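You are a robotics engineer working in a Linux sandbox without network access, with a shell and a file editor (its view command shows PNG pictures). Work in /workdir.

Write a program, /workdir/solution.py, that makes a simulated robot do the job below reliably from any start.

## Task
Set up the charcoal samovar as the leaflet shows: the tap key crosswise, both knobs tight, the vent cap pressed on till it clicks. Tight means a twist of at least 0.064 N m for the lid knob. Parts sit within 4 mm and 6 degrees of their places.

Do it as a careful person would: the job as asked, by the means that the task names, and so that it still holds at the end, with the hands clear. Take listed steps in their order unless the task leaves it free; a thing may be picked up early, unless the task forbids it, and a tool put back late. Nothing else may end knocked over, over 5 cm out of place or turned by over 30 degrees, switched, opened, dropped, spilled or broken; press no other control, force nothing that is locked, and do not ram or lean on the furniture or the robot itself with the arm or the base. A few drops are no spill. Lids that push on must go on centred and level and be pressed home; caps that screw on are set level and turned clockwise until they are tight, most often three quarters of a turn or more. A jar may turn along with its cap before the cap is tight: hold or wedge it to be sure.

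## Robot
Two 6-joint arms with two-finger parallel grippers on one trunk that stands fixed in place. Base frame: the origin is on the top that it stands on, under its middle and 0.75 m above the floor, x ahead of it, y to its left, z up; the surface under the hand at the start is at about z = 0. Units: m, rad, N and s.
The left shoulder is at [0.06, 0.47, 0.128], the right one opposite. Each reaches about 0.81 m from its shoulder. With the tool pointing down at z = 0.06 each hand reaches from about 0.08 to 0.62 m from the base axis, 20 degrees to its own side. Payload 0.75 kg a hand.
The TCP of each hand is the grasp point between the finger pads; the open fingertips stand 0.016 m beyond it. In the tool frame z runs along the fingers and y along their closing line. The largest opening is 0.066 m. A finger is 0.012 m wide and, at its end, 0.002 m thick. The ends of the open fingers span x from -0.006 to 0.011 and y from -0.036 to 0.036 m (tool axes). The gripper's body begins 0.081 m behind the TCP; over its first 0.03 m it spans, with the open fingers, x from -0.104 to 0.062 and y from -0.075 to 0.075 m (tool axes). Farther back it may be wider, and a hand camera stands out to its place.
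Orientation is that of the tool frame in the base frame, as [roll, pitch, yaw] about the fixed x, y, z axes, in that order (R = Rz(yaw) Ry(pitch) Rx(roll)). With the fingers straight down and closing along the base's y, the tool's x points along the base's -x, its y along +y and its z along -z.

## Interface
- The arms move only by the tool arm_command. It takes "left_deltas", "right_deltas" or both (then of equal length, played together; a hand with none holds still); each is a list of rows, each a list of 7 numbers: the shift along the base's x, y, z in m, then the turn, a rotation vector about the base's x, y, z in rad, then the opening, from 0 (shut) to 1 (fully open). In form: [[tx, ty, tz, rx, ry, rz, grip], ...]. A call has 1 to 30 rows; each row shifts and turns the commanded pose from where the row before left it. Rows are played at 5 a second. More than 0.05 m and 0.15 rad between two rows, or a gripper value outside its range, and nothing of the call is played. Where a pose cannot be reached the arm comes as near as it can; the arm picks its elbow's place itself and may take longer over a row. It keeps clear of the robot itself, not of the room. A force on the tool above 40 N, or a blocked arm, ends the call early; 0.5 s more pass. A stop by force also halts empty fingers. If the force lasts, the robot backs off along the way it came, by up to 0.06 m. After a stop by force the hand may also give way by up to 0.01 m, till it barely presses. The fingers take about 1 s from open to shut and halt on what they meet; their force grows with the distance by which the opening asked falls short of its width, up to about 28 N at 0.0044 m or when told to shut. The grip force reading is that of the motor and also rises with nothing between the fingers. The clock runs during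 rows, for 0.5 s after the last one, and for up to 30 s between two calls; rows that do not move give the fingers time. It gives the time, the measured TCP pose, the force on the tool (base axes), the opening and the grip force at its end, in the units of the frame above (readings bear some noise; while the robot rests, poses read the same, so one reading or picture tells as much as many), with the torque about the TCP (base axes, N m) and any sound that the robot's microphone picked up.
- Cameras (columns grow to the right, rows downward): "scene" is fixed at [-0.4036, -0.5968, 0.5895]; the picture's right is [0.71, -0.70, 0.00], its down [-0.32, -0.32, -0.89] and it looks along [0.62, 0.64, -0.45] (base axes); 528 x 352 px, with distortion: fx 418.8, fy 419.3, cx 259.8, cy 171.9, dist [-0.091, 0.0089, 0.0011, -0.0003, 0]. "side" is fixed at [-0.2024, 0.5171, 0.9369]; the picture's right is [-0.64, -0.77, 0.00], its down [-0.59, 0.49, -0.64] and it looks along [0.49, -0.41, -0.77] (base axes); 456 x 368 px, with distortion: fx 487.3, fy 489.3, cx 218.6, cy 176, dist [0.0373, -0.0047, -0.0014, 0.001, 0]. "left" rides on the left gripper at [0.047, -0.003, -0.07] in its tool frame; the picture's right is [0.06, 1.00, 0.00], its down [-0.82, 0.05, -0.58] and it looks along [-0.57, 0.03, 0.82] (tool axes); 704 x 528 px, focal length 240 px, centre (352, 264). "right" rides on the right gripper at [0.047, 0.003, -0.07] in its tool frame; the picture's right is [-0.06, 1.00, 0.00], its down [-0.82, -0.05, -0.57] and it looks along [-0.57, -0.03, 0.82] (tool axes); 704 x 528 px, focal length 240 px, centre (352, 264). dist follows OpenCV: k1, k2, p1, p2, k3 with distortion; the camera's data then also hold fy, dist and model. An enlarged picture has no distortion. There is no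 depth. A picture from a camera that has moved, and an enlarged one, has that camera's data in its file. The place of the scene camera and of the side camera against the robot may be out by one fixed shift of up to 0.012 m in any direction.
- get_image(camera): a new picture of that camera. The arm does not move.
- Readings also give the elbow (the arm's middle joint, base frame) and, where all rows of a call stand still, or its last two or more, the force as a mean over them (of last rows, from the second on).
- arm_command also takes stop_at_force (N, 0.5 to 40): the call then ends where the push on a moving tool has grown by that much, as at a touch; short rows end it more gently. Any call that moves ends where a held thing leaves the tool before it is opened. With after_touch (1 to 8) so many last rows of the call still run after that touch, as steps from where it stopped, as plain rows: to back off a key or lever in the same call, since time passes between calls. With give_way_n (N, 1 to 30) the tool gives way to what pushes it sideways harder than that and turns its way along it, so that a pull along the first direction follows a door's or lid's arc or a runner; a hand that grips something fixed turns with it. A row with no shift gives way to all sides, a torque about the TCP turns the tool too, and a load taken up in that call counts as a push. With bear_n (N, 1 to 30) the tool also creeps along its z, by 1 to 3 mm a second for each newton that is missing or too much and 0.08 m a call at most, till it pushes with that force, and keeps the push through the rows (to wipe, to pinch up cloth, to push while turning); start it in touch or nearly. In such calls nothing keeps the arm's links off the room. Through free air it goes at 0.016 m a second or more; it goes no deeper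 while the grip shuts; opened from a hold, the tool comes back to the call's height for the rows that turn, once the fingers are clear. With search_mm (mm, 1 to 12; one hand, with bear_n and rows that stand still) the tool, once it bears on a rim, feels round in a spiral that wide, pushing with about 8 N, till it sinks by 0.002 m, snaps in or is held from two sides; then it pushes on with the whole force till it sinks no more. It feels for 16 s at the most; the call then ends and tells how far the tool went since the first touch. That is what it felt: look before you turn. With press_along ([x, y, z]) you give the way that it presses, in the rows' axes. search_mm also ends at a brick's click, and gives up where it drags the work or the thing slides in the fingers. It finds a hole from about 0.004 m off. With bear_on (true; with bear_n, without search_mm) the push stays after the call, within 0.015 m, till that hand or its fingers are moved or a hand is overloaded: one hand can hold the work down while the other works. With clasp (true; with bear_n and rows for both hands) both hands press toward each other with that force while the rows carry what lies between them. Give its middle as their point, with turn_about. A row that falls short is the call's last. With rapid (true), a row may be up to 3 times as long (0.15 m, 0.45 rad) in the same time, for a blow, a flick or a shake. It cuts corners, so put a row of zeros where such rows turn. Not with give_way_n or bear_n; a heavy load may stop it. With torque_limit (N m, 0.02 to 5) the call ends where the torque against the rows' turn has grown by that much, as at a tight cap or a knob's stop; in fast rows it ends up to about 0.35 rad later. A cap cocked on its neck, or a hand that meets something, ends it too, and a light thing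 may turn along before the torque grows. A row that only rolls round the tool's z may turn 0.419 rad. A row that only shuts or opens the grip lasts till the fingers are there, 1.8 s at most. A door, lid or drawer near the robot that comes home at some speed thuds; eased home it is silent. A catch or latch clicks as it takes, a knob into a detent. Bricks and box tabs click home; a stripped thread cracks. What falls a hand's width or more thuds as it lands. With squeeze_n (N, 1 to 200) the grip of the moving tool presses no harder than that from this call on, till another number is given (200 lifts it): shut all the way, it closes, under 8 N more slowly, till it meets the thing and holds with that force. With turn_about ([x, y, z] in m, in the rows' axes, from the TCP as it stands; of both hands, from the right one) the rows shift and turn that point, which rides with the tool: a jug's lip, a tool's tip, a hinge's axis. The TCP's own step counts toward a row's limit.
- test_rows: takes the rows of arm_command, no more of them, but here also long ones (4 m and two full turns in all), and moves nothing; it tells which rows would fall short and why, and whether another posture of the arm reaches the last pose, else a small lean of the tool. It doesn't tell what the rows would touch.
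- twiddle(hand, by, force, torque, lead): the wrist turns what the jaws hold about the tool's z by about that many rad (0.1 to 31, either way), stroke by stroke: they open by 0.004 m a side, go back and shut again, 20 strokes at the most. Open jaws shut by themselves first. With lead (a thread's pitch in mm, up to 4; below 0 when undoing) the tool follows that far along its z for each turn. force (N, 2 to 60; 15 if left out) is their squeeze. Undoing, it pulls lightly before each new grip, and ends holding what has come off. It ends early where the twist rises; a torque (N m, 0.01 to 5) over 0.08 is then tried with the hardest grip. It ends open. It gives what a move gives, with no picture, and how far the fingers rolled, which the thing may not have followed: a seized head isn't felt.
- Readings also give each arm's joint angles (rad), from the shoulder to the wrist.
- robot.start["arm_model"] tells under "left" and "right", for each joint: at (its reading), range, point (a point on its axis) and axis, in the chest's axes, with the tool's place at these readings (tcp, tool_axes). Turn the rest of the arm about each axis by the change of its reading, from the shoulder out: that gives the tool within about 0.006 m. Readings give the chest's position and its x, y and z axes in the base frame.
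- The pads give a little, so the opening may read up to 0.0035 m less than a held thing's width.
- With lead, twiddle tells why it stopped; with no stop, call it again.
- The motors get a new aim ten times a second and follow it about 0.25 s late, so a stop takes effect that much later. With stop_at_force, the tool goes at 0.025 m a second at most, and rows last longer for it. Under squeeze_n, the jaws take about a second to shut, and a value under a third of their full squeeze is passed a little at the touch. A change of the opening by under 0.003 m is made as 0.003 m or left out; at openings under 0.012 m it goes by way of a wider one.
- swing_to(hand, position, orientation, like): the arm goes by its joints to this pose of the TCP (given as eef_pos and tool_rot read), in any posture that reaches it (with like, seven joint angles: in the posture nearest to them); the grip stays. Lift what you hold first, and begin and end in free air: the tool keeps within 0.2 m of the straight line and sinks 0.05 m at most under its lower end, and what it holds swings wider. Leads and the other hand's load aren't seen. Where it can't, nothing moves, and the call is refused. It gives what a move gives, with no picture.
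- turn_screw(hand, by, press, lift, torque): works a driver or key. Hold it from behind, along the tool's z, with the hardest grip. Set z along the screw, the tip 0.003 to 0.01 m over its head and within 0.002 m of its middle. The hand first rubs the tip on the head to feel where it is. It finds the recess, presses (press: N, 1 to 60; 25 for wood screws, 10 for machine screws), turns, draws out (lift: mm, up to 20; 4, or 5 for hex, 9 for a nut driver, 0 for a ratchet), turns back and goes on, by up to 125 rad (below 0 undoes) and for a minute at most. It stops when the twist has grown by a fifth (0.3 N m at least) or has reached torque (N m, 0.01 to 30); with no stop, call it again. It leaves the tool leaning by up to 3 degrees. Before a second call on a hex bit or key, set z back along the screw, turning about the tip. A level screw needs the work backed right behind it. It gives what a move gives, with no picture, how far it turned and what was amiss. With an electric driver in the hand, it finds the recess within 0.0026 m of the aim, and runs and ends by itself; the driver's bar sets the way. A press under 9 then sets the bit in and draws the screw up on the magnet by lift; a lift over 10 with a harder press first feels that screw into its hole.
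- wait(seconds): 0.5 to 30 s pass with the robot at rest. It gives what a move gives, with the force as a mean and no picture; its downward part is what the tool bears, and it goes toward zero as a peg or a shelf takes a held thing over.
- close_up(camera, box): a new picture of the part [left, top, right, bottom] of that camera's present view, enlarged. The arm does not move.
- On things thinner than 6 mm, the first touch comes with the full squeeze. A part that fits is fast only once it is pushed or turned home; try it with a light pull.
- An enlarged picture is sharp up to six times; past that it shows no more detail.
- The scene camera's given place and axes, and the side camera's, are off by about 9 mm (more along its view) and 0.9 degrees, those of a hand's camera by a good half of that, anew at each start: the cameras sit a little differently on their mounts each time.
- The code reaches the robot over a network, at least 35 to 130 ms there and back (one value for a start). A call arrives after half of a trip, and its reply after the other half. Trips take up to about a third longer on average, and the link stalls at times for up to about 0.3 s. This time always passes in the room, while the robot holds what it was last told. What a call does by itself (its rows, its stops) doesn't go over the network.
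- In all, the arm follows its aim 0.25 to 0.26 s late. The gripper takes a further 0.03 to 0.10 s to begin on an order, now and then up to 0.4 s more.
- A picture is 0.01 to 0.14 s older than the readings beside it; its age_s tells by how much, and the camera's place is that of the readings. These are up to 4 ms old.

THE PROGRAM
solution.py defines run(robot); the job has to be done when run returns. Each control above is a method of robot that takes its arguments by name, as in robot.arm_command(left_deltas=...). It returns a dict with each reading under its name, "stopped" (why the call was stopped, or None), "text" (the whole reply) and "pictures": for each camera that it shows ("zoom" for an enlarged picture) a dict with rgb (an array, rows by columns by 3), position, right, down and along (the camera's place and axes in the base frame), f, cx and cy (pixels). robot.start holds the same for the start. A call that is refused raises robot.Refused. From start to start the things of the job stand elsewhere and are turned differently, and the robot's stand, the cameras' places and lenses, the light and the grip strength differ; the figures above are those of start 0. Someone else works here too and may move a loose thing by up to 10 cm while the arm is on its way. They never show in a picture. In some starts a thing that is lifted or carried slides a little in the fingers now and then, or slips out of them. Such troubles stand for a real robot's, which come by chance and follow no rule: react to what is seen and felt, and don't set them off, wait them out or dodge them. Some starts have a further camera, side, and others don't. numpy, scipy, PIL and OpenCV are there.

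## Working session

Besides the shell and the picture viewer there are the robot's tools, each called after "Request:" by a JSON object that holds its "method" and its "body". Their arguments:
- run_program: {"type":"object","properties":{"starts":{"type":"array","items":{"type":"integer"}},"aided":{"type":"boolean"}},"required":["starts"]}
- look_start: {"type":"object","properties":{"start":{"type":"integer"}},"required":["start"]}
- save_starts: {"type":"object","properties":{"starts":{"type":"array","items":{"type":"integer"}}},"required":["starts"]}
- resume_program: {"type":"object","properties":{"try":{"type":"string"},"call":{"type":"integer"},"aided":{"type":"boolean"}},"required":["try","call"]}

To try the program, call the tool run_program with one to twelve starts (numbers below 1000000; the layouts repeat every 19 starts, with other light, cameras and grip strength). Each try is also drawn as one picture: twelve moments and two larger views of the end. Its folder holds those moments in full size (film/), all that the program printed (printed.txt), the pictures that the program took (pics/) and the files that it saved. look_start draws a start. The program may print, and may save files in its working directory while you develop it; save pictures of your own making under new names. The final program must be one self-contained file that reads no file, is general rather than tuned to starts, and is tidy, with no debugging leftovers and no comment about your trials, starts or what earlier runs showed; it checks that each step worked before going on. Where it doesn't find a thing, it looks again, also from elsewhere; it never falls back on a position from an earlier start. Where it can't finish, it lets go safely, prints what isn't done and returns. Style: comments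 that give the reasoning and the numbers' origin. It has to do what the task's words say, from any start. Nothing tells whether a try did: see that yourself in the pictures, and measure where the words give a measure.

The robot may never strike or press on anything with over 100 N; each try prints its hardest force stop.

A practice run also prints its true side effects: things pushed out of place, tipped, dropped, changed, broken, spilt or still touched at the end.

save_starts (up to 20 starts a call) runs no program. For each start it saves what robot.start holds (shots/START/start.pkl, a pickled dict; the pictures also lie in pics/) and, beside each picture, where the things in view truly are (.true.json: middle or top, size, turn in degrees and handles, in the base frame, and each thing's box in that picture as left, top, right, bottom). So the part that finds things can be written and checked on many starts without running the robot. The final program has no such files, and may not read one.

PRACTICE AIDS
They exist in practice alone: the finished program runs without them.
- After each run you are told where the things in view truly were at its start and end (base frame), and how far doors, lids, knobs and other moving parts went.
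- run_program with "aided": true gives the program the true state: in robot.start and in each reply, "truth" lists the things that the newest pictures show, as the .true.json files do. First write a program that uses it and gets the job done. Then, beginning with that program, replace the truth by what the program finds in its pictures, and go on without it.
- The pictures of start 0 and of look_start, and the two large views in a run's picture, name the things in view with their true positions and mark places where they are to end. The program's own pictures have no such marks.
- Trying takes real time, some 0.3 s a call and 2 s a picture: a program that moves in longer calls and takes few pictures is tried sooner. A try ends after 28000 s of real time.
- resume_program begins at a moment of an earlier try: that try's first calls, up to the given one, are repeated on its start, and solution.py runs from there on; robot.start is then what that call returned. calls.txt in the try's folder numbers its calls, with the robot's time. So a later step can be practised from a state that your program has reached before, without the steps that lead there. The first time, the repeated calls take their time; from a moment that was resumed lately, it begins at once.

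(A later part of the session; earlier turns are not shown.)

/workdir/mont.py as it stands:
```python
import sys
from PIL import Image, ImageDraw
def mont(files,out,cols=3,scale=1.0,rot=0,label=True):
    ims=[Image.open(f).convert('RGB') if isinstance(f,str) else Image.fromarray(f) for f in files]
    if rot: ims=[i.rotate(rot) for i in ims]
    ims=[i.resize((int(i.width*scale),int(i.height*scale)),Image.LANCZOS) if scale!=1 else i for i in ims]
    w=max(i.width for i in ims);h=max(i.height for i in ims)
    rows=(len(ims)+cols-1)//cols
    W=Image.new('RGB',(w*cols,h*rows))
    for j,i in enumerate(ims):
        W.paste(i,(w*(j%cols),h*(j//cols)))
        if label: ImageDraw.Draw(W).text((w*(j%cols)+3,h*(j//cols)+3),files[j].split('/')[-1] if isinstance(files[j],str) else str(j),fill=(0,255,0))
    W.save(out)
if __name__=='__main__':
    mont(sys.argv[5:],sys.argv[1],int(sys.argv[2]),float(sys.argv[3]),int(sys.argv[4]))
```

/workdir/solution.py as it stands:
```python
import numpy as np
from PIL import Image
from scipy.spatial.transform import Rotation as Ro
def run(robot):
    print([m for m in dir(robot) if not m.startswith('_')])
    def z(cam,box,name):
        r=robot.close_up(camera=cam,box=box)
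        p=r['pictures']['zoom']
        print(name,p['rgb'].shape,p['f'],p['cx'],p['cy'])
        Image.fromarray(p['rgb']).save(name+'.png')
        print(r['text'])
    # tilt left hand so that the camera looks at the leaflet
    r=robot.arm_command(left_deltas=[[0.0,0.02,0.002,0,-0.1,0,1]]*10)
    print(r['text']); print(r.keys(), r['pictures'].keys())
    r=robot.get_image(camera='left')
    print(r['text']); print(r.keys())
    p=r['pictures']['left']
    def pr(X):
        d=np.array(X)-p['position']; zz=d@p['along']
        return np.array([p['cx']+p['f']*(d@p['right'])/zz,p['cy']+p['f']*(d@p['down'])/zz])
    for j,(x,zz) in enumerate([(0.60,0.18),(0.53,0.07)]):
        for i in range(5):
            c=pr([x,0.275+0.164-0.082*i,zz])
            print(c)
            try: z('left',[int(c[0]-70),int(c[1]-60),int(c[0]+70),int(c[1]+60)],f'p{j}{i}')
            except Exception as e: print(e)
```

View /workdir/v/a.png

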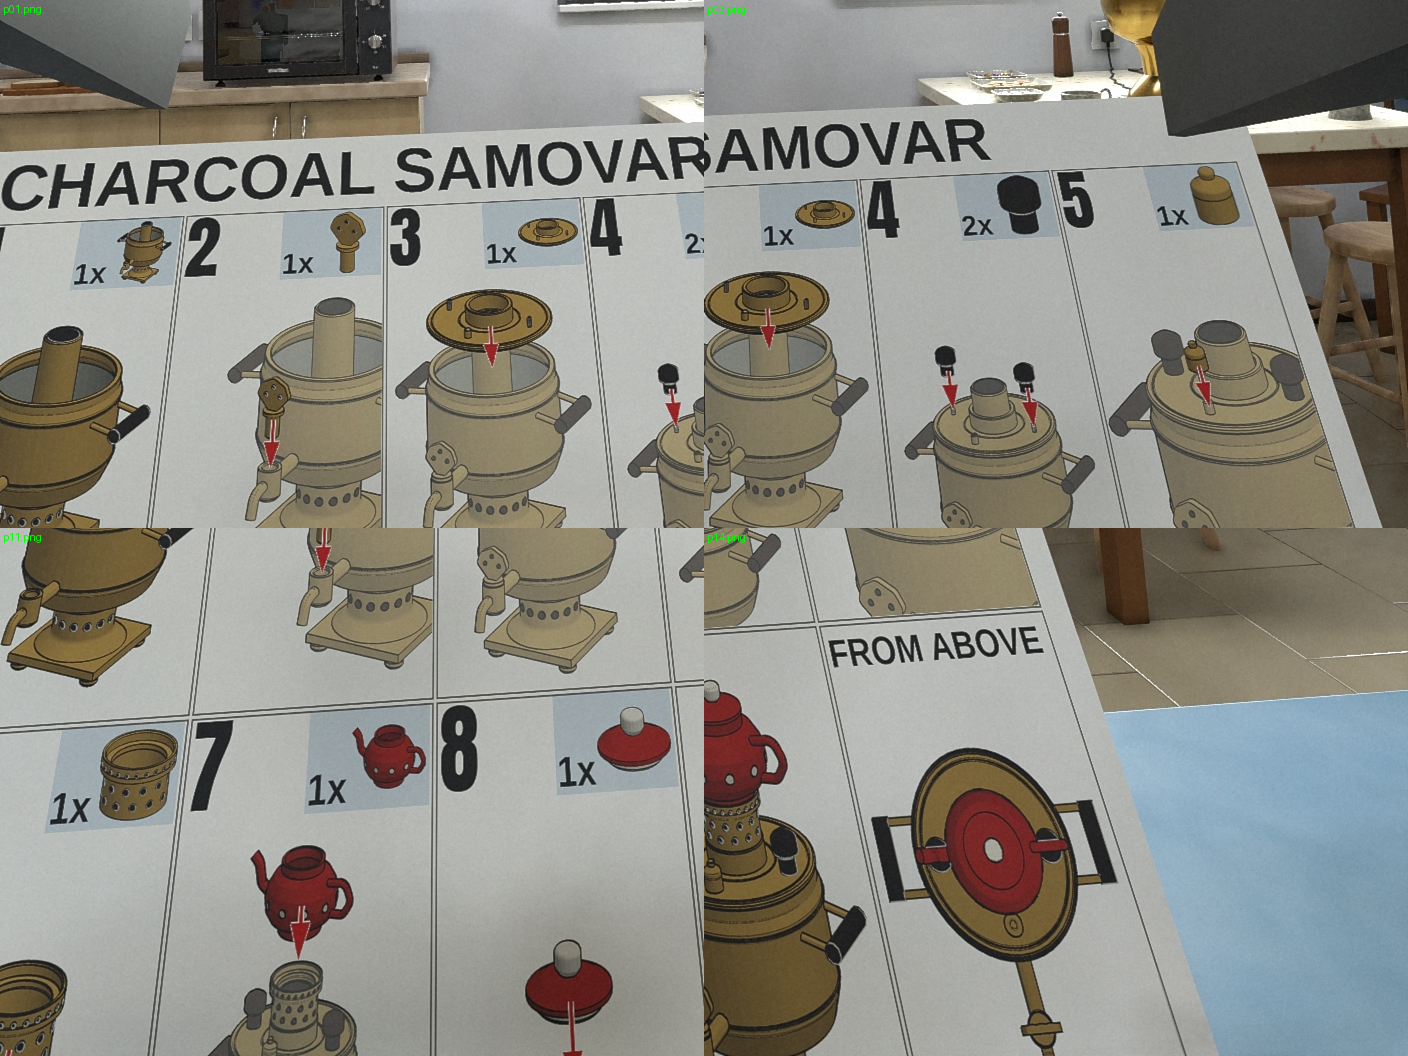

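```bash
cd /workdir; mkdir -p dev; cat > dev/x0.py <<'E'
import numpy as np, pickle, time, os
from scipy.spatial.transform import Rotation as Ro
np.set_printoptions(precision=4,suppress=True,linewidth=200)
def Rz(a): return Ro.from_rotvec([0,0,a]).as_matrix()
def Ry(a): return Ro.from_rotvec([0,a,0]).as_matrix()
def Rx(a): return Ro.from_rotvec([a,0,0]).as_matrix()
DOWN=np.diag([-1.,1,-1])
D=np.pi/180
class X:
    def __init__(s,robot):
        s.r=robot; s.last=robot.start; s.cmd={}; s.grip={'left':1,'right':1}; s.log=[]; s.n=0
        for h in('left','right'):
            s.cmd[h]=s.pose(h); s.grip[h]=min(1,s.last[h+'_finger_gap']/0.066)
    def pose(s,h): return np.array(s.last[h+'_eef_pos']),Ro.from_euler('xyz',s.last[h+'_tool_rot']).as_matrix()
    def go(s,h,p,R=None,grip=None,step=0.03,astep=0.13,hold=1,quiet=False,**kw):
        p0,R0=s.cmd[h]; R=R0 if R is None else R; p=np.array(p,float)
        if grip is not None: s.grip[h]=grip
        rv=Ro.from_matrix(R@R0.T).as_rotvec()
        n=max(1,int(np.ceil(max(np.linalg.norm(p-p0)/step,np.linalg.norm(rv)/astep))))
        rows=[[*((p-p0)/n),*(rv/n),s.grip[h]]]*n+[[0]*6+[s.grip[h]]]*hold
        rows=[[float(v) for v in r] for r in rows]
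        while rows:
            s.last=s.r.arm_command(**{h+'_deltas':rows[:30]},**kw); rows=rows[30:]
            if s.last['stopped']: print('STOP',s.last['stopped']); break
        s.cmd[h]=(p,R)
        q,Q=s.pose(h)
        if not quiet: print(h,'to',p,'err mm',(q-p)*1e3,'deg',Ro.from_matrix(Q@R.T).as_rotvec()/D,'F',s.last[h+'_contact_force'],'gap',s.last[h+'_finger_gap'],s.last[h+'_grasp_force'])
        return s.last
    def pic(s,cam,name=None,box=None):
        r=s.r.get_image(camera=cam) if box is None else s.r.close_up(camera=cam,box=[int(round(b)) for b in box])
        p=r['pictures'][cam if box is None else 'zoom']
        s.log.append(dict(name=name,cam=cam,box=box,pic=p,read={k:v for k,v in s.last.items() if k not in('pictures','text')},truth=r.get('truth')))
        s.n+=1
        return p
    def zoom(s,cam,p,Xw,w=120,name=None):
        d=np.array(Xw)-p['position']; z=d@p['along']
        u,v=p['cx']+p['f']*(d@p['right'])/z,p['cy']+p['f']*(d@p['down'])/z
        u=np.clip(u,w/2,704-w/2); v=np.clip(v,w*.375,528-w*.375)
        return s.pic(cam,name,[u-w/2,v-w*.375,u+w/2,v+w*.375])
    def save(s): pickle.dump(s.log,open('log.pkl','wb'))
E
cat dev/x0.py > solution.py; cat >> solution.py <<'E'
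def run(robot):
    x=X(robot)
    print(os.getcwd(), os.path.exists('/workdir/dev'))
    print(robot.start['truth'])
    try:
        x.go('left',[0.26,0.16,0.2],DOWN)
        p=x.pic('left'); print(x.log[-1]['truth'])
        x.go('left',[0.25,0.2,0.12],DOWN)
        p=x.pic('left')
        x.zoom('left',p,[0.23,0.1,0.04]); x.zoom('left',p,[0.385,0.197,0.02],240); x.zoom('left',p,[0.247,0.253,0.028],160)
        x.go('left',[0.2,0.2,0.10],Rz(-90*D)@Ry(-30*D)@DOWN)
        p=x.pic('left')
        x.zoom('left',p,[0.23,0.1,0.04]); x.zoom('left',p,[0.2,-0.025,0.09],160); x.zoom('left',p,[0.35,-0.025,0.13],400)
        x.go('right',[0.2,-0.2,0.08],DOWN)
        p=x.pic('right')
        x.zoom('right',p,[0.199,-0.188,0.02]); x.zoom('right',p,[0.28,-0.18,0.016]); x.zoom('right',p,[0.271,-0.252,0.024]); x.zoom('right',p,[0.459,-0.309,0.046],160)
        for g in (0.5,0.25,0):
            x.go('right',[0.2,-0.2,0.08],DOWN,g,hold=4)
            p=x.pic('right')
        print(x.last['text']); print(x.last.get('truth'))
    finally: x.save()
E
```

```text
(no output)
```

Request:
{"method": "run_program", "body": {"starts": [5], "aided": true}}

```text
start 5: the program ran to its end; ended at 17 s after 24 calls; force stops 0; side effects: none; picture: runs/005_start5/film.png
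truly, at the start (base frame, m): tap key middle [0.23, 0.1, 0.041], turned -90.0 degrees; ring lid middle [0.385, 0.197, 0.023], turned -90.0 degrees; samovar crown middle [0.247, 0.253, 0.028], turned 134.0 degrees; small teapot middle [0.459, -0.309, 0.046], turned 124.0 degrees; small teapot lid middle [0.271, -0.252, 0.024], turned -46.0 degrees; lid knob middle [0.093, -0.189, 0.013], turned -136.0 degrees; lid knob middle [0.199, -0.188, 0.02], turned -32.0 degrees; steam vent cap middle [0.28, -0.18, 0.016], turned -48.0 degrees; charcoal samovar middle [0.319, -0.025, 0.125], turned -90.0 degrees; tea board middle [0.325, -0.025, 0.017], turned -90.0 degrees; charcoal samovar leaflet middle [0.59, 0.275, 0.133], turned -90.0 degrees
truly, at the end (base frame, m): tap key middle [0.23, 0.1, 0.041], turned -90.0 degrees; ring lid middle [0.385, 0.197, 0.023], turned -90.0 degrees; samovar crown middle [0.247, 0.253, 0.028], turned 134.0 degrees; small teapot middle [0.459, -0.309, 0.046], turned 124.0 degrees; small teapot lid middle [0.271, -0.252, 0.024], turned -46.0 degrees; lid knob middle [0.093, -0.189, 0.013], turned -136.0 degrees; lid knob middle [0.199, -0.188, 0.02], turned -32.0 degrees; steam vent cap middle [0.28, -0.18, 0.016], turned -48.0 degrees; tea board middle [0.325, -0.025, 0.017], turned -90.0 degrees; charcoal samovar middle [0.319, -0.025, 0.125], turned -90.0 degrees; charcoal samovar leaflet middle [0.59, 0.275, 0.133], turned -90.0 degrees
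56  0.0354] F [-3.0, -3.7, 0.1] gap 0.0 26.0
time_s: 17.1
left_eef_pos: [0.1989, 0.2037, 0.1016]
left_tool_rot: [-3.105, 0.515, 1.58]
left_contact_force: [4.0, -3.7, -1.8]
left_mean force: [3.89, -4.89, -1.6]
left_ft_torque: [0.02, 0.01, -0.06]
left_finger_gap: 0.0659
left_grasp_force: 0.0
left_joint angles: [0.859, -0.307, 0.0, 2.426, 0.553, 0.717, -1.08]
left_elbow: [0.0379, 0.4958, 0.432]
right_eef_pos: [0.1982, -0.2025, 0.0844]
right_tool_rot: [3.136, 0.009, -3.141]
right_contact_force: [-3.0, -3.7, 0.1]
right_mean force: [-2.06, -2.68, 0.47]
right_ft_torque: [0.22, -0.14, -0.01]
right_finger_gap: 0.0
right_grasp_force: 26.0
right_joint angles: [1.098, -0.072, 0.0, 2.155, -0.005, 1.049, 1.1]
right_elbow: [0.077, -0.436, 0.432]
right joints allow a turn about the tool's z of: [1.92, -4.014]
chest position: [0.0001, -0.0, 0.128]
chest axes: [[1.0, 0.0, 0.0], [0.0, 1.0, 0.0], [0.0, 0.0, 1.0]]
[{'name': 'tap key', 'centre': [0.23, 0.1, 0.041], 'size': [0.036, 0.022, 0.061], 'yaw': -90.0, 'tilt': 0, 'foot_top_z': [0.01, 0.071]}, {'name': 'ring lid', 'centre': [0.385, 0.197, 0.023], 'size': [0.148, 0.148, 0.029], 'yaw': -90.0, 'tilt': 0, 'foot_top_z': [0.008, 0.037]}, {'name': 'samovar crown', 'centre': [0.247, 0.253, 0.028], 'size': [0.062, 0.062, 0.039], 'yaw': 134.0, 'tilt': 0, 'foot_top_z': [0.008, 0.047]}, {'name': 'small teapot', 'centre': [0.459, -0.309, 0.046], 'size': [0.152, 0.09, 0.075], 'yaw': 124.0, 'tilt': 0, 'foot_top_z': [0.008, 0.083]}, {'name': 'small teapot lid', 'centre': [0.271, -0.252, 0.024], 'size': [0.056, 0.056, 0.031], 'yaw': -46.0, 'tilt': 0, 'foot_top_z': [0.008, 0.039]}, {'name': 'lid knob', 'centre': [0.093, -0.189, 0.013], 'size': [0.025, 0.025, 0.032], 'yaw': -136.0, 'tilt': 93, 'foot_top_z': [-0.003, 0.028]}, {'name': 'lid knob', 'centre':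 [0.199, -0.188, 0.02], 'size': [0.025, 0.025, 0.032], 'yaw': -32.0, 'tilt': 93, 'foot_top_z': [0.005, 0.035]}, {'name': 'steam vent cap', 'centre': [0.28, -0.18, 0.016], 'size': [0.017, 0.017, 0.022], 'yaw': -48.0, 'tilt': 88, 'foot_top_z': [0.005, 0.028]}, {'name': 'tea board', 'centre': [0.325, -0.025, 0.017], 'size': [0.62, 0.3, 0.034], 'yaw': -90.0, 'tilt': 0, 'foot_top_z': [0.0, 0.034]}, {'name': 'charcoal samovar', 'centre': [0.319, -0.025, 0.125], 'size': [0.22, 0.232, 0.234], 'yaw': -90.0, 'tilt': 0, 'foot_top_z': [0.008, 0.242]}, {'name': 'charcoal samovar leaflet', 'centre': [0.59, 0.275, 0.133], 'size': [0.42, 0.193, 0.265], 'yaw': -90.0, 'tilt': 0, 'foot_top_z': [0.0, 0.265]}]
```

```bash
cd /workdir; R=runs/005_start5; cut -c1-220 $R/printed.txt | head -20; ls $R/pics | grep png; python3 mont.py v/a.png 2 1 0 $(ls $R/pics/*.png | tail -n +5 | head -6);  python3 mont.py v/b.png 2 1 0 $(ls $R/pics/*.png | tail -n +11 | head -6)
```

```text
/workdir/runs/005_start5 True
[{'name': 'tap key', 'centre': [0.23, 0.1, 0.041], 'size': [0.036, 0.022, 0.061], 'yaw': -90.0, 'tilt': 0, 'foot_top_z': [0.01, 0.071]}, {'name': 'ring lid', 'centre': [0.385, 0.197, 0.023], 'size': [0.148, 0.148, 0.029]
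left to [0.26 0.16 0.2 ] err mm [-1.8  0.2 -5.1] deg [ 1.0658  0.6867 -0.0976] F [5.5, -10.2, 3.5] gap 0.0659 0.1
[{'name': 'tap key', 'centre': [0.23, 0.1, 0.041], 'size': [0.036, 0.022, 0.061], 'yaw': -90.0, 'tilt': 0, 'foot_top_z': [0.01, 0.071]}, {'name': 'ring lid', 'centre': [0.385, 0.197, 0.023], 'size': [0.148, 0.148, 0.029]
left to [0.25 0.2  0.12] err mm [-2.3  3.2 -1.5] deg [ 0.8944  0.5713 -0.2103] F [5.4, -9.0, 1.1] gap 0.0659 0.0
left to [0.2 0.2 0.1] err mm [-0.1  2.4  2. ] deg [ 0.4842  1.8224 -0.5132] F [4.8, -8.7, -0.9] gap 0.0659 0.1
right to [ 0.2  -0.2   0.08] err mm [-1.2 -1.7  6.2] deg [ 0.5497 -0.6301  0.0264] F [1.2, 0.3, 4.7] gap 0.0659 0.1
right to [ 0.2  -0.2   0.08] err mm [-1.9 -1.7  5.3] deg [ 0.4352 -0.6875  0.0259] F [0.9, 0.6, 3.6] gap 0.033 0.0
right to [ 0.2  -0.2   0.08] err mm [-1.7 -1.9  4.4] deg [ 0.5497 -0.6301  0.0264] F [0.8, 2.5, 3.1] gap 0.017 0.1
right to [ 0.2  -0.2   0.08] err mm [-1.8 -2.5  4.4] deg [ 0.3206 -0.5156  0.0354] F [-3.0, -3.7, 0.1] gap 0.0 26.0
time_s: 17.1
left_eef_pos: [0.1989, 0.2037, 0.1016]
left_tool_rot: [-3.105, 0.515, 1.58]
left_contact_force: [4.0, -3.7, -1.8]
left_mean force: [3.89, -4.89, -1.6]
left_ft_torque: [0.02, 0.01, -0.06]
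left_finger_gap: 0.0659
left_grasp_force: 0.0
left_joint angles: [0.859, -0.307, 0.0, 2.426, 0.553, 0.717, -1.08]
left_elbow: [0.0379, 0.4958, 0.432]
000_left.png
000_right.png
000_scene.png
000_side.png
002_left.png
004_left.png
005_zoom.png
006_zoom.png
007_zoom.png
010_left.png
011_zoom.png
012_zoom.png
013_zoom.png
015_right.png
016_zoom.png
017_zoom.png
018_zoom.png
019_zoom.png
022_right.png
024_right.png
026_right.png
```

View /workdir/v/a.png

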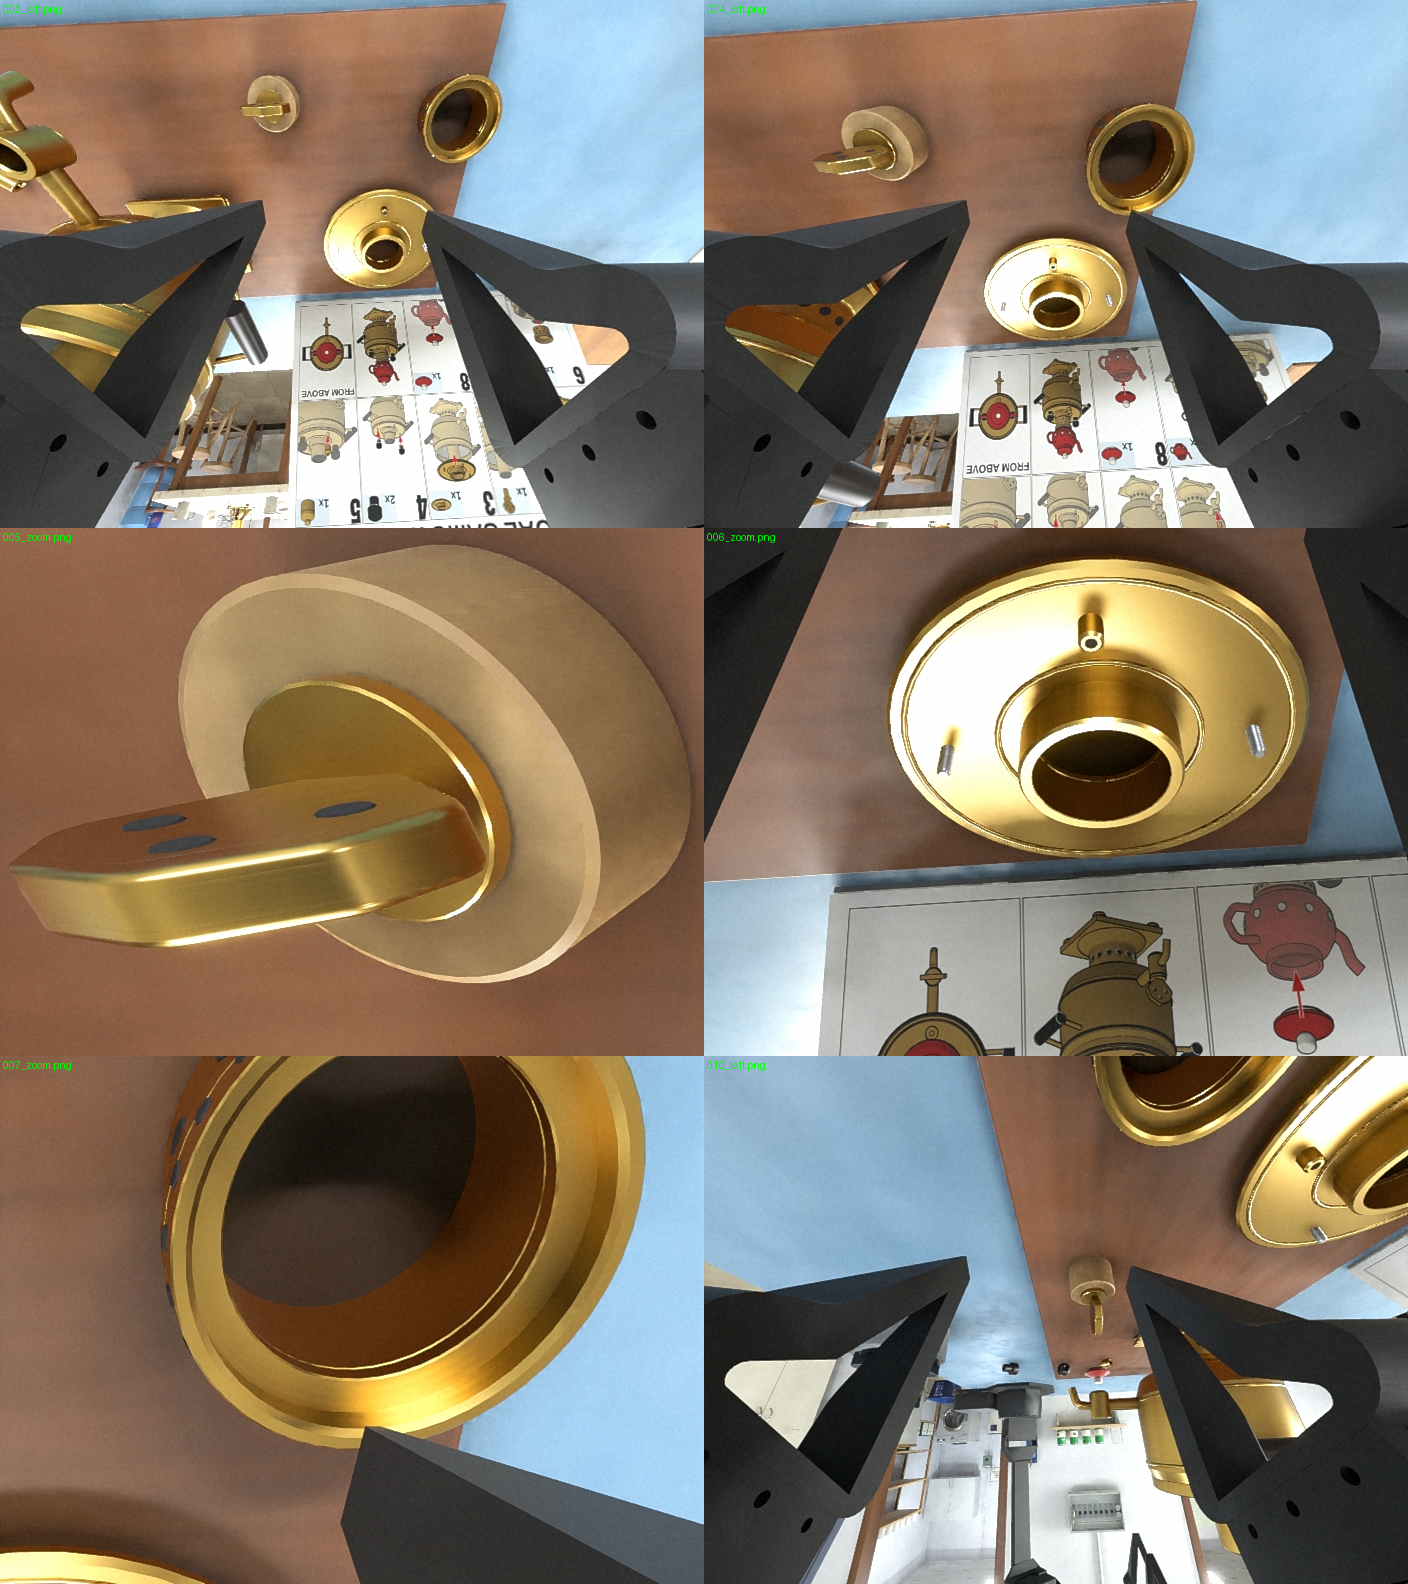

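View /workdir/v/b.png

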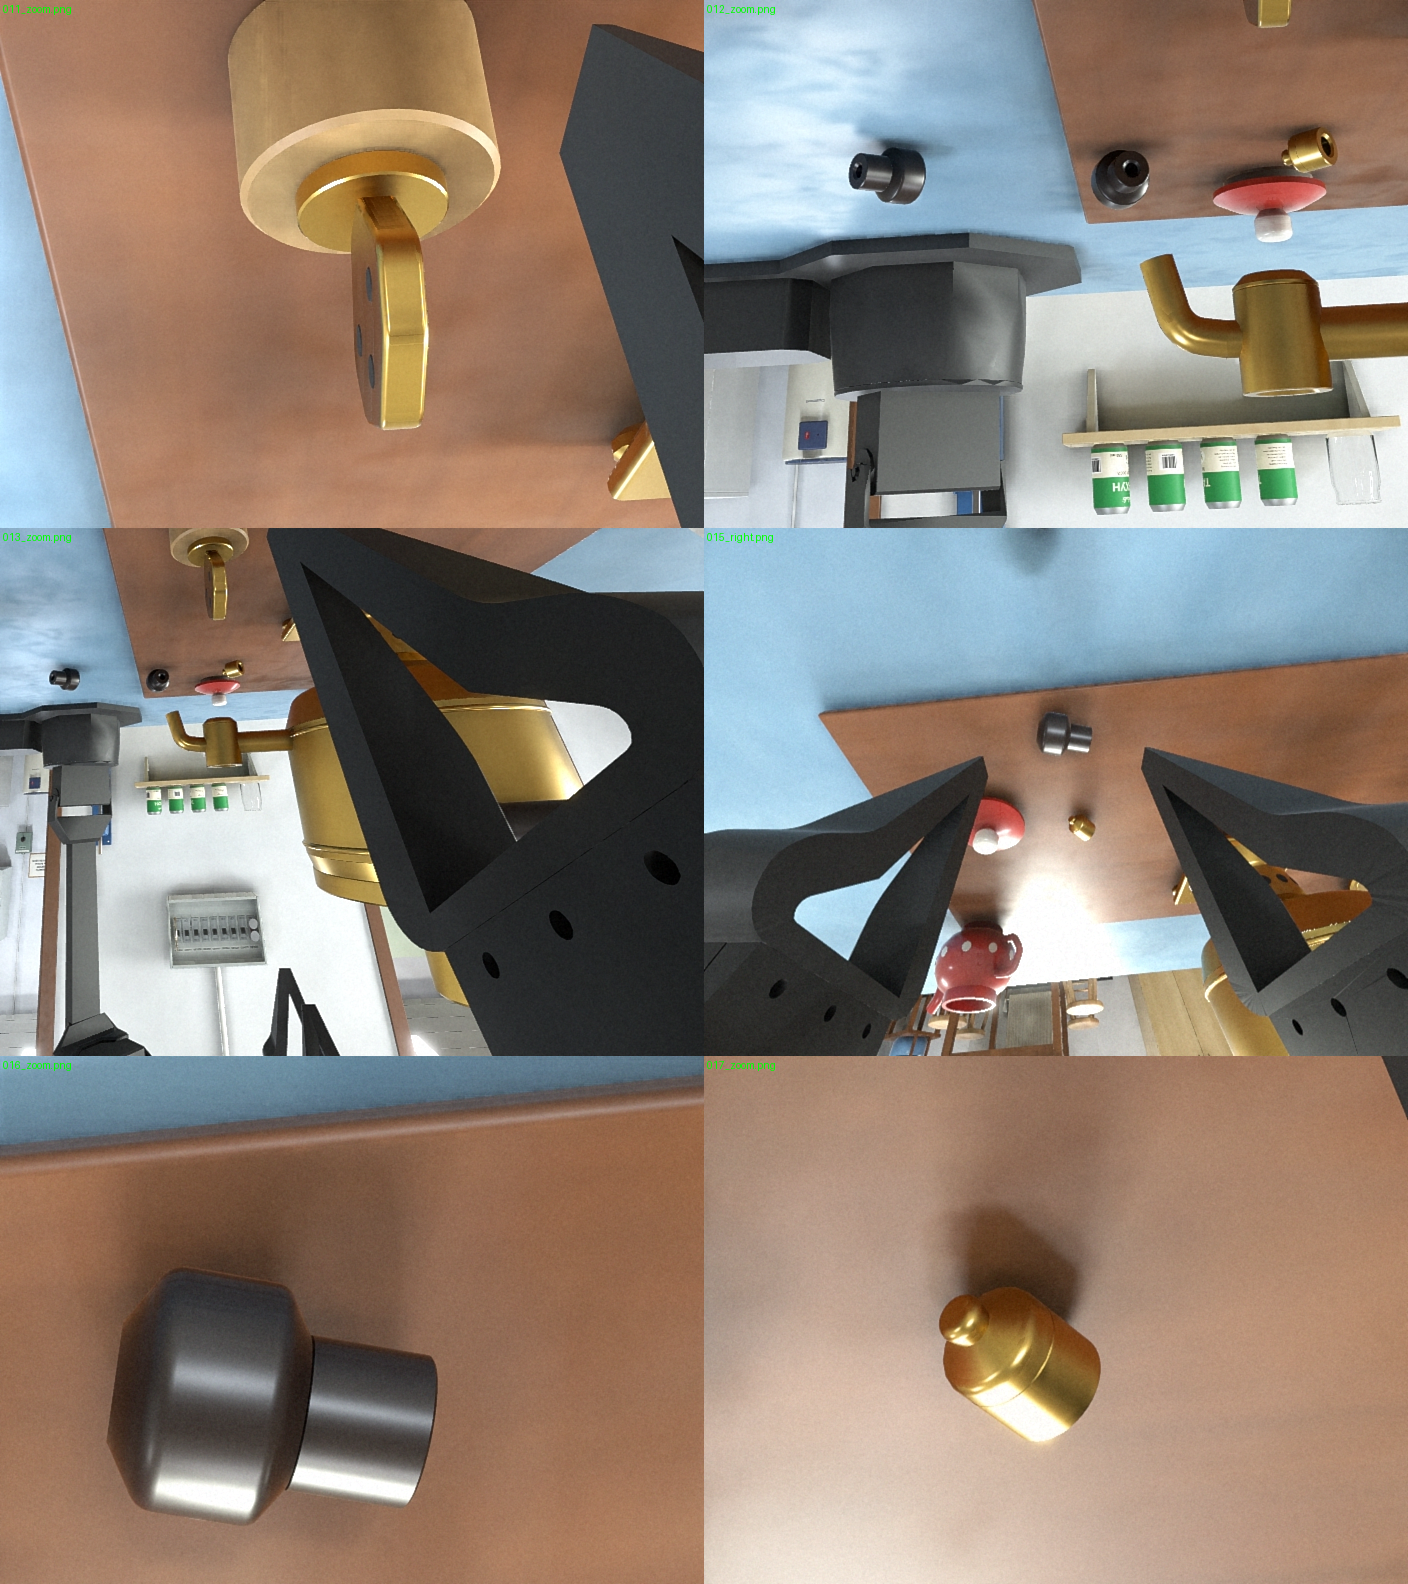

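```bash
cd /workdir
cat > dev/kin.py <<'E'
import numpy as np
from scipy.spatial.transform import Rotation as Ro
def Rz(a): c,s=np.cos(a),np.sin(a); return np.array([[c,-s,0],[s,c,0],[0,0,1.]])
def Ry(a): c,s=np.cos(a),np.sin(a); return np.array([[c,0,s],[0,1.,0],[-s,0,c]])
def Rx(a): c,s=np.cos(a),np.sin(a); return np.array([[1.,0,0],[0,c,-s],[0,s,c]])
DOWN=np.diag([-1.,1,-1]); D=np.pi/180
SH={'left':np.array([.06,.47,.128]),'right':np.array([.06,-.47,.128])}
SG={'left':np.array([-1,1,1,-1,1,-1.]),'right':np.ones(6)}
LO=np.array([-3.054,-1.815,.035,-3.054,-1.833,-3.054]);HI=np.array([3.054,1.222,3.107,3.054,2.199,3.054])
T0=np.array([[0,0,1.],[0,1,0],[-1,0,0]])
def q6(q7): return np.delete(np.array(q7,float),2)
def fk(h,q,full=False):
    q=q*SG[h]
    R1=Rz(q[0]); R2=R1@Ry(q[1]); e=SH[h]+R2@[.06,0,.3]
    R3=R2@Ry(q[2]-np.pi/2); w=e+R3@[.3,0,0]
    R4=R3@Rx(q[3]); R5=R4@Ry(q[4]); R6=R5@Rx(q[5])
    p=w+R6@[.2,0,0]
    if full: return p,R6@T0,[SH[h],SH[h],e,w,w,w],[R1[:,2],R1[:,1],R1[:,1],R3[:,0],R4[:,1],R5[:,0]]
    return p,R6@T0
def ik(h,p,R,flip=False):
    w=p-.2*R[:,2]-SH[h]; a=np.arctan2(w[1],w[0]); r=np.hypot(w[0],w[1]); d=np.hypot(r,w[2]); L=np.hypot(.06,.3); b=np.arctan2(.06,.3)
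    c=(d*d-L*L-.09)/(2*L*.3)
    if abs(c)>1: return None
    e=np.arccos(c); u=np.arctan2(r,w[2])-np.arctan2(.3*np.sin(e),L+.3*np.cos(e))
    q2=u-b; q3=e+b
    M=(Rz(a)@Ry(q2+q3-np.pi/2)).T@R@T0.T
    s=-1 if flip else 1
    q5=s*np.arccos(np.clip(M[0,0],-1,1)); q4=np.arctan2(s*M[1,0],-s*M[2,0]); q6_=np.arctan2(s*M[0,1],s*M[0,2])
    q=np.array([a,q2,q3,q4,q5,q6_])*SG[h]
    return q if (q>=LO).all() and (q<=HI).all() else None
E
python3 - <<'E'
import sys,pickle; sys.path.insert(0,'dev')
from kin import *
np.set_printoptions(precision=4,suppress=True,linewidth=200)
for e in pickle.load(open('runs/005_start5/log.pkl','rb')):
    if e['box'] is None:
        h=e['cam']; r=e['read']; q=q6(r[h+'_joint angles']); p,R=fk(h,q); Q=Ro.from_euler('xyz',r[h+'_tool_rot']).as_matrix()
        pc=e['pic']; C=np.c_[pc['right'],pc['down'],pc['along']]
        print((p-r[h+'_eef_pos'])*1e3,Ro.from_matrix(R@Q.T).as_rotvec()/D,ik(h,p,R)-q, Q.T@(pc['position']-r[h+'_eef_pos']),Ro.from_matrix(Q.T@C).as_rotvec())
for s in range(19):
    r=pickle.load(open(f'shots/{s}/start.pkl','rb'))
    for h in('left','right'):
        pc=r['pictures'][h];C=np.c_[pc['right'],pc['down'],pc['along']];Q=Ro.from_euler('xyz',r[h+'_tool_rot']).as_matrix()
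        print(s,h[0],Q.T@(pc['position']-r[h+'_eef_pos']),Ro.from_matrix(Q.T@C).as_rotvec(),pc['f'],pc['cx'],pc['cy'],pc['rgb'].shape[:2],end=' | ')
    print()
E
```

```text
[ 0.0506 -0.3194  0.2876] [ 0.0137  0.0082 -0.1315] [ 0.  0.  0.  0. -0.  0.] [ 0.0471 -0.0026 -0.07  ] [-0.4934 -0.4627  1.4603]
[ 0.7242 -0.0588 -0.3328] [0.0601 0.1041 0.0389] [ 0.  0.  0.  0. -0. -0.] [ 0.0469 -0.0028 -0.0701] [-0.4918 -0.462   1.4593]
[ 0.2141 -0.5023  0.4957] [-0.047  -0.1234 -0.0195] [-0. -0.  0.  0. -0. -0.] [ 0.0475 -0.0029 -0.0701] [-0.4914 -0.4598  1.4617]
[ 0.4255  0.6594 -0.0633] [-0.0217  0.0788 -0.0002] [ 0. -0.  0. -0.  0.  0.] [ 0.0476  0.0035 -0.0702] [-0.4695 -0.4996  1.5741]
[-0.0184  0.3214 -0.5143] [-0.0529  0.1011  0.1149] [ 0.  0.  0. -0.  0.  0.] [ 0.0479  0.0031 -0.0703] [-0.4706 -0.4992  1.5739]
[0.2139 0.806  0.1296] [0.0309 0.0546 0.0016] [ 0.  0.  0. -0.  0.  0.] [ 0.0476  0.0032 -0.0704] [-0.4704 -0.4989  1.5752]
[-0.0486  0.6929  0.1203] [ 0.0558  0.044  -0.008 ] [ 0.  0.  0. -0.  0.  0.] [ 0.0478  0.003  -0.0704] [-0.4713 -0.4987  1.5758]
0 l [ 0.047  -0.0032 -0.0702] [-0.4926 -0.4627  1.4617] 239.8 352.0 264.0 (528, 704) | 0 r [ 0.0466  0.0037 -0.0705] [-0.47   -0.4987  1.5768] 239.8 352.0 264.0 (528, 704) | 
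1 l [ 0.0474 -0.0031 -0.0701] [-0.4901 -0.4621  1.4602] 239.8 352.0 264.0 (528, 704) | 1 r [ 0.0467  0.0026 -0.0703] [-0.4691 -0.4994  1.5757] 239.8 352.0 264.0 (528, 704) | 
2 l [ 0.0471 -0.0028 -0.0701] [-0.4908 -0.4591  1.4605] 239.8 352.0 264.0 (528, 704) | 2 r [ 0.048   0.0036 -0.0705] [-0.4699 -0.4969  1.5748] 239.8 352.0 264.0 (528, 704) | 
3 l [ 0.0468 -0.0033 -0.0699] [-0.4911 -0.4636  1.4596] 239.8 352.0 264.0 (528, 704) | 3 r [ 0.0464  0.003  -0.0705] [-0.47   -0.4998  1.5738] 239.8 352.0 264.0 (528, 704) | 
4 l [ 0.047  -0.0024 -0.07  ] [-0.4914 -0.4615  1.4599] 239.8 352.0 264.0 (528, 704) | 4 r [ 0.0483  0.0035 -0.0707] [-0.4722 -0.4984  1.5762] 239.8 352.0 264.0 (528, 704) | 
5 l [ 0.0467 -0.0025 -0.0701] [-0.4922 -0.4619  1.4597] 239.8 352.0 264.0 (528, 704) | 5 r [ 0.0475  0.0031 -0.0702] [-0.4708 -0.4988  1.574 ] 239.8 352.0 264.0 (528, 704) | 
6 l [ 0.0474 -0.0024 -0.0697] [-0.491  -0.463   1.4592] 239.8 352.0 264.0 (528, 704) | 6 r [ 0.0479  0.0033 -0.0703] [-0.4693 -0.4969  1.5743] 239.8 352.0 264.0 (528, 704) | 
7 l [ 0.0468 -0.0023 -0.0699] [-0.4901 -0.4632  1.4593] 239.8 352.0 264.0 (528, 704) | 7 r [ 0.048   0.0031 -0.0704] [-0.4695 -0.4987  1.5736] 239.8 352.0 264.0 (528, 704) | 
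8 l [ 0.0475 -0.0026 -0.0702] [-0.4909 -0.4618  1.459 ] 239.8 352.0 264.0 (528, 704) | 8 r [ 0.0478  0.0029 -0.0701] [-0.4686 -0.4982  1.5738] 239.8 352.0 264.0 (528, 704) | 
9 l [ 0.047  -0.0033 -0.07  ] [-0.4903 -0.462   1.459 ] 239.8 352.0 264.0 (528, 704) | 9 r [ 0.0464  0.0023 -0.0703] [-0.4689 -0.4978  1.5734] 239.8 352.0 264.0 (528, 704) | 
10 l [ 0.0472 -0.0022 -0.0696] [-0.4899 -0.4638  1.4614] 239.8 352.0 264.0 (528, 704) | 10 r [ 0.0477  0.0035 -0.0707] [-0.4686 -0.4992  1.5746] 239.8 352.0 264.0 (528, 704) | 
11 l [ 0.0482 -0.0031 -0.0691] [-0.4897 -0.4605  1.459 ] 239.8 352.0 264.0 (528, 704) | 11 r [ 0.0478  0.0024 -0.0705] [-0.4677 -0.4984  1.5743] 239.8 352.0 264.0 (528, 704) | 
12 l [ 0.0471 -0.0031 -0.0701] [-0.4891 -0.4617  1.4598] 239.8 352.0 264.0 (528, 704) | 12 r [ 0.0467  0.0033 -0.0702] [-0.4681 -0.4964  1.5742] 239.8 352.0 264.0 (528, 704) | 
13 l [ 0.0471 -0.0034 -0.07  ] [-0.4908 -0.4601  1.4604] 239.8 352.0 264.0 (528, 704) | 13 r [ 0.0466  0.0031 -0.0704] [-0.4688 -0.4968  1.5757] 239.8 352.0 264.0 (528, 704) | 
14 l [ 0.0478 -0.003  -0.07  ] [-0.4903 -0.4616  1.4577] 239.8 352.0 264.0 (528, 704) | 14 r [ 0.0476  0.0022 -0.0703] [-0.4707 -0.4978  1.5743] 239.8 352.0 264.0 (528, 704) | 
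15 l [ 0.0469 -0.0029 -0.07  ] [-0.4913 -0.4595  1.4585] 239.8 352.0 264.0 (528, 704) | 15 r [ 0.047   0.0036 -0.0708] [-0.4701 -0.4951  1.5729] 239.8 352.0 264.0 (528, 704) | 
16 l [ 0.0474 -0.0025 -0.0699] [-0.4903 -0.4637  1.4618] 239.8 352.0 264.0 (528, 704) | 16 r [ 0.0481  0.0025 -0.0704] [-0.4689 -0.5005  1.5756] 239.8 352.0 264.0 (528, 704) | 
17 l [ 0.0478 -0.0029 -0.0698] [-0.4893 -0.462   1.462 ] 239.8 352.0 264.0 (528, 704) | 17 r [ 0.0477  0.0032 -0.0701] [-0.4675 -0.4981  1.5767] 239.8 352.0 264.0 (528, 704) | 
18 l [ 0.0477 -0.003  -0.07  ] [-0.4907 -0.4612  1.4599] 239.8 352.0 264.0 (528, 704) | 18 r [ 0.0473  0.002  -0.0703] [-0.4692 -0.4971  1.5738] 239.8 352.0 264.0 (528, 704) | 
```

```bash
cd /workdir; cat > dev/coll.py <<'E'
from kin import *
def handpts():
    P=[]
    for z in(.016,-.02,-.05,-.08):
        w=.036 if z>0 else .07
        for y in(-w,0,w): P+= [[-.01,y,z],[.015,y,z]]
    for z in(-.081,-.11,-.16):
        for x in(-.104,-.05,0,.062):
            for y in(-.075,0,.075): P.append([x,y,z])
    return np.array(P)
HP=handpts()
def clear(h,p,R,sam,leaf):
    q=ik(h,p,R)
    if q is None: return -1
    _,_,J,_=fk(h,q,True)
    P=np.r_[p+HP@R.T,np.linspace(J[2],J[3],6)-[0,0,.04],np.linspace(J[3],p-.1*R[:,2],3)]
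    d=[P[:,2]-.085]
    r=np.hypot(P[:,0]-sam[0],P[:,1]-sam[1]); d.append(np.maximum(r-.125,P[:,2]-.25))
    d.append(np.maximum(np.hypot(P[:,0]-sam[0]+.12,P[:,1]-sam[1])-.04,P[:,2]-.13))
    d.append(np.max([leaf[0]-.1-P[:,0],abs(P[:,1]-leaf[1])-.21,P[:,2]-.27],0))
    d.append(np.hypot(P[:,0]+.02,P[:,1])-.1)
    return np.min(d)
def pathok(h,a,b,sam,leaf):
    rv=Ro.from_matrix(b[1]@a[1].T).as_rotvec(); q0=None
    for t in np.linspace(0,1,25):
        p=a[0]+t*(b[0]-a[0]);R=Ro.from_rotvec(t*rv).as_matrix()@a[1]
        if t>.1 and clear(h,p,R,sam,leaf)<.01: return False
        q=ik(h,p,R)
        if q is None or q[4]<.35 or q[2]<.35 or (q0 is not None and abs(q-q0).max()>.4): return False
        q0=q
    return True
E
cat > solution.py <<'E'
import sys; sys.path.insert(0,'/workdir/dev')
from x0 import *
from coll import *
def run(robot):
    x=X(robot)
    T={t['name']:t for t in robot.start['truth']}
    sam=np.array(T['charcoal samovar']['centre'])+[.031,0,0]; leaf=T['charcoal samovar leaflet']['centre']
    rng=np.random.default_rng(int(sam[0]*1000))
    try:
        x.go('right',[.25,-.47,.32],DOWN)
        for h,sg in(('left',1),('right',-1)):
            x.pic(h); n=0
            while n<30:
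                p=np.array([rng.uniform(.1,.45),sam[1]+sg*rng.uniform(-.02,.36),rng.uniform(.11,.36)])
                az=np.arctan2(p[1]-SH[h][1],p[0]-.06)
                R=Rz(az+rng.uniform(-.5,.5))@Ry(-rng.uniform(-.2,1.0))@Rz(rng.uniform(-2.5,2.5))@DOWN
                look=R@[-.57,0,.82]; to=np.array([sam[0]-.03,sam[1],0])-p
                if look@to/np.linalg.norm(to)<.75: continue
                if not pathok(h,x.cmd[h],(p,R),sam,leaf): continue
                x.go(h,p,R,hold=2); x.pic(h); n+=1
            for k in range(1000):
                p=np.array([.25,sg*.47,.32])+rng.normal(0,.03,3); R=Rz(rng.uniform(-1,1))@DOWN
                if pathok(h,x.cmd[h],(p,R),sam,leaf): x.go(h,p,R); break
    finally: x.save()
E
```

```text
(no output)
```

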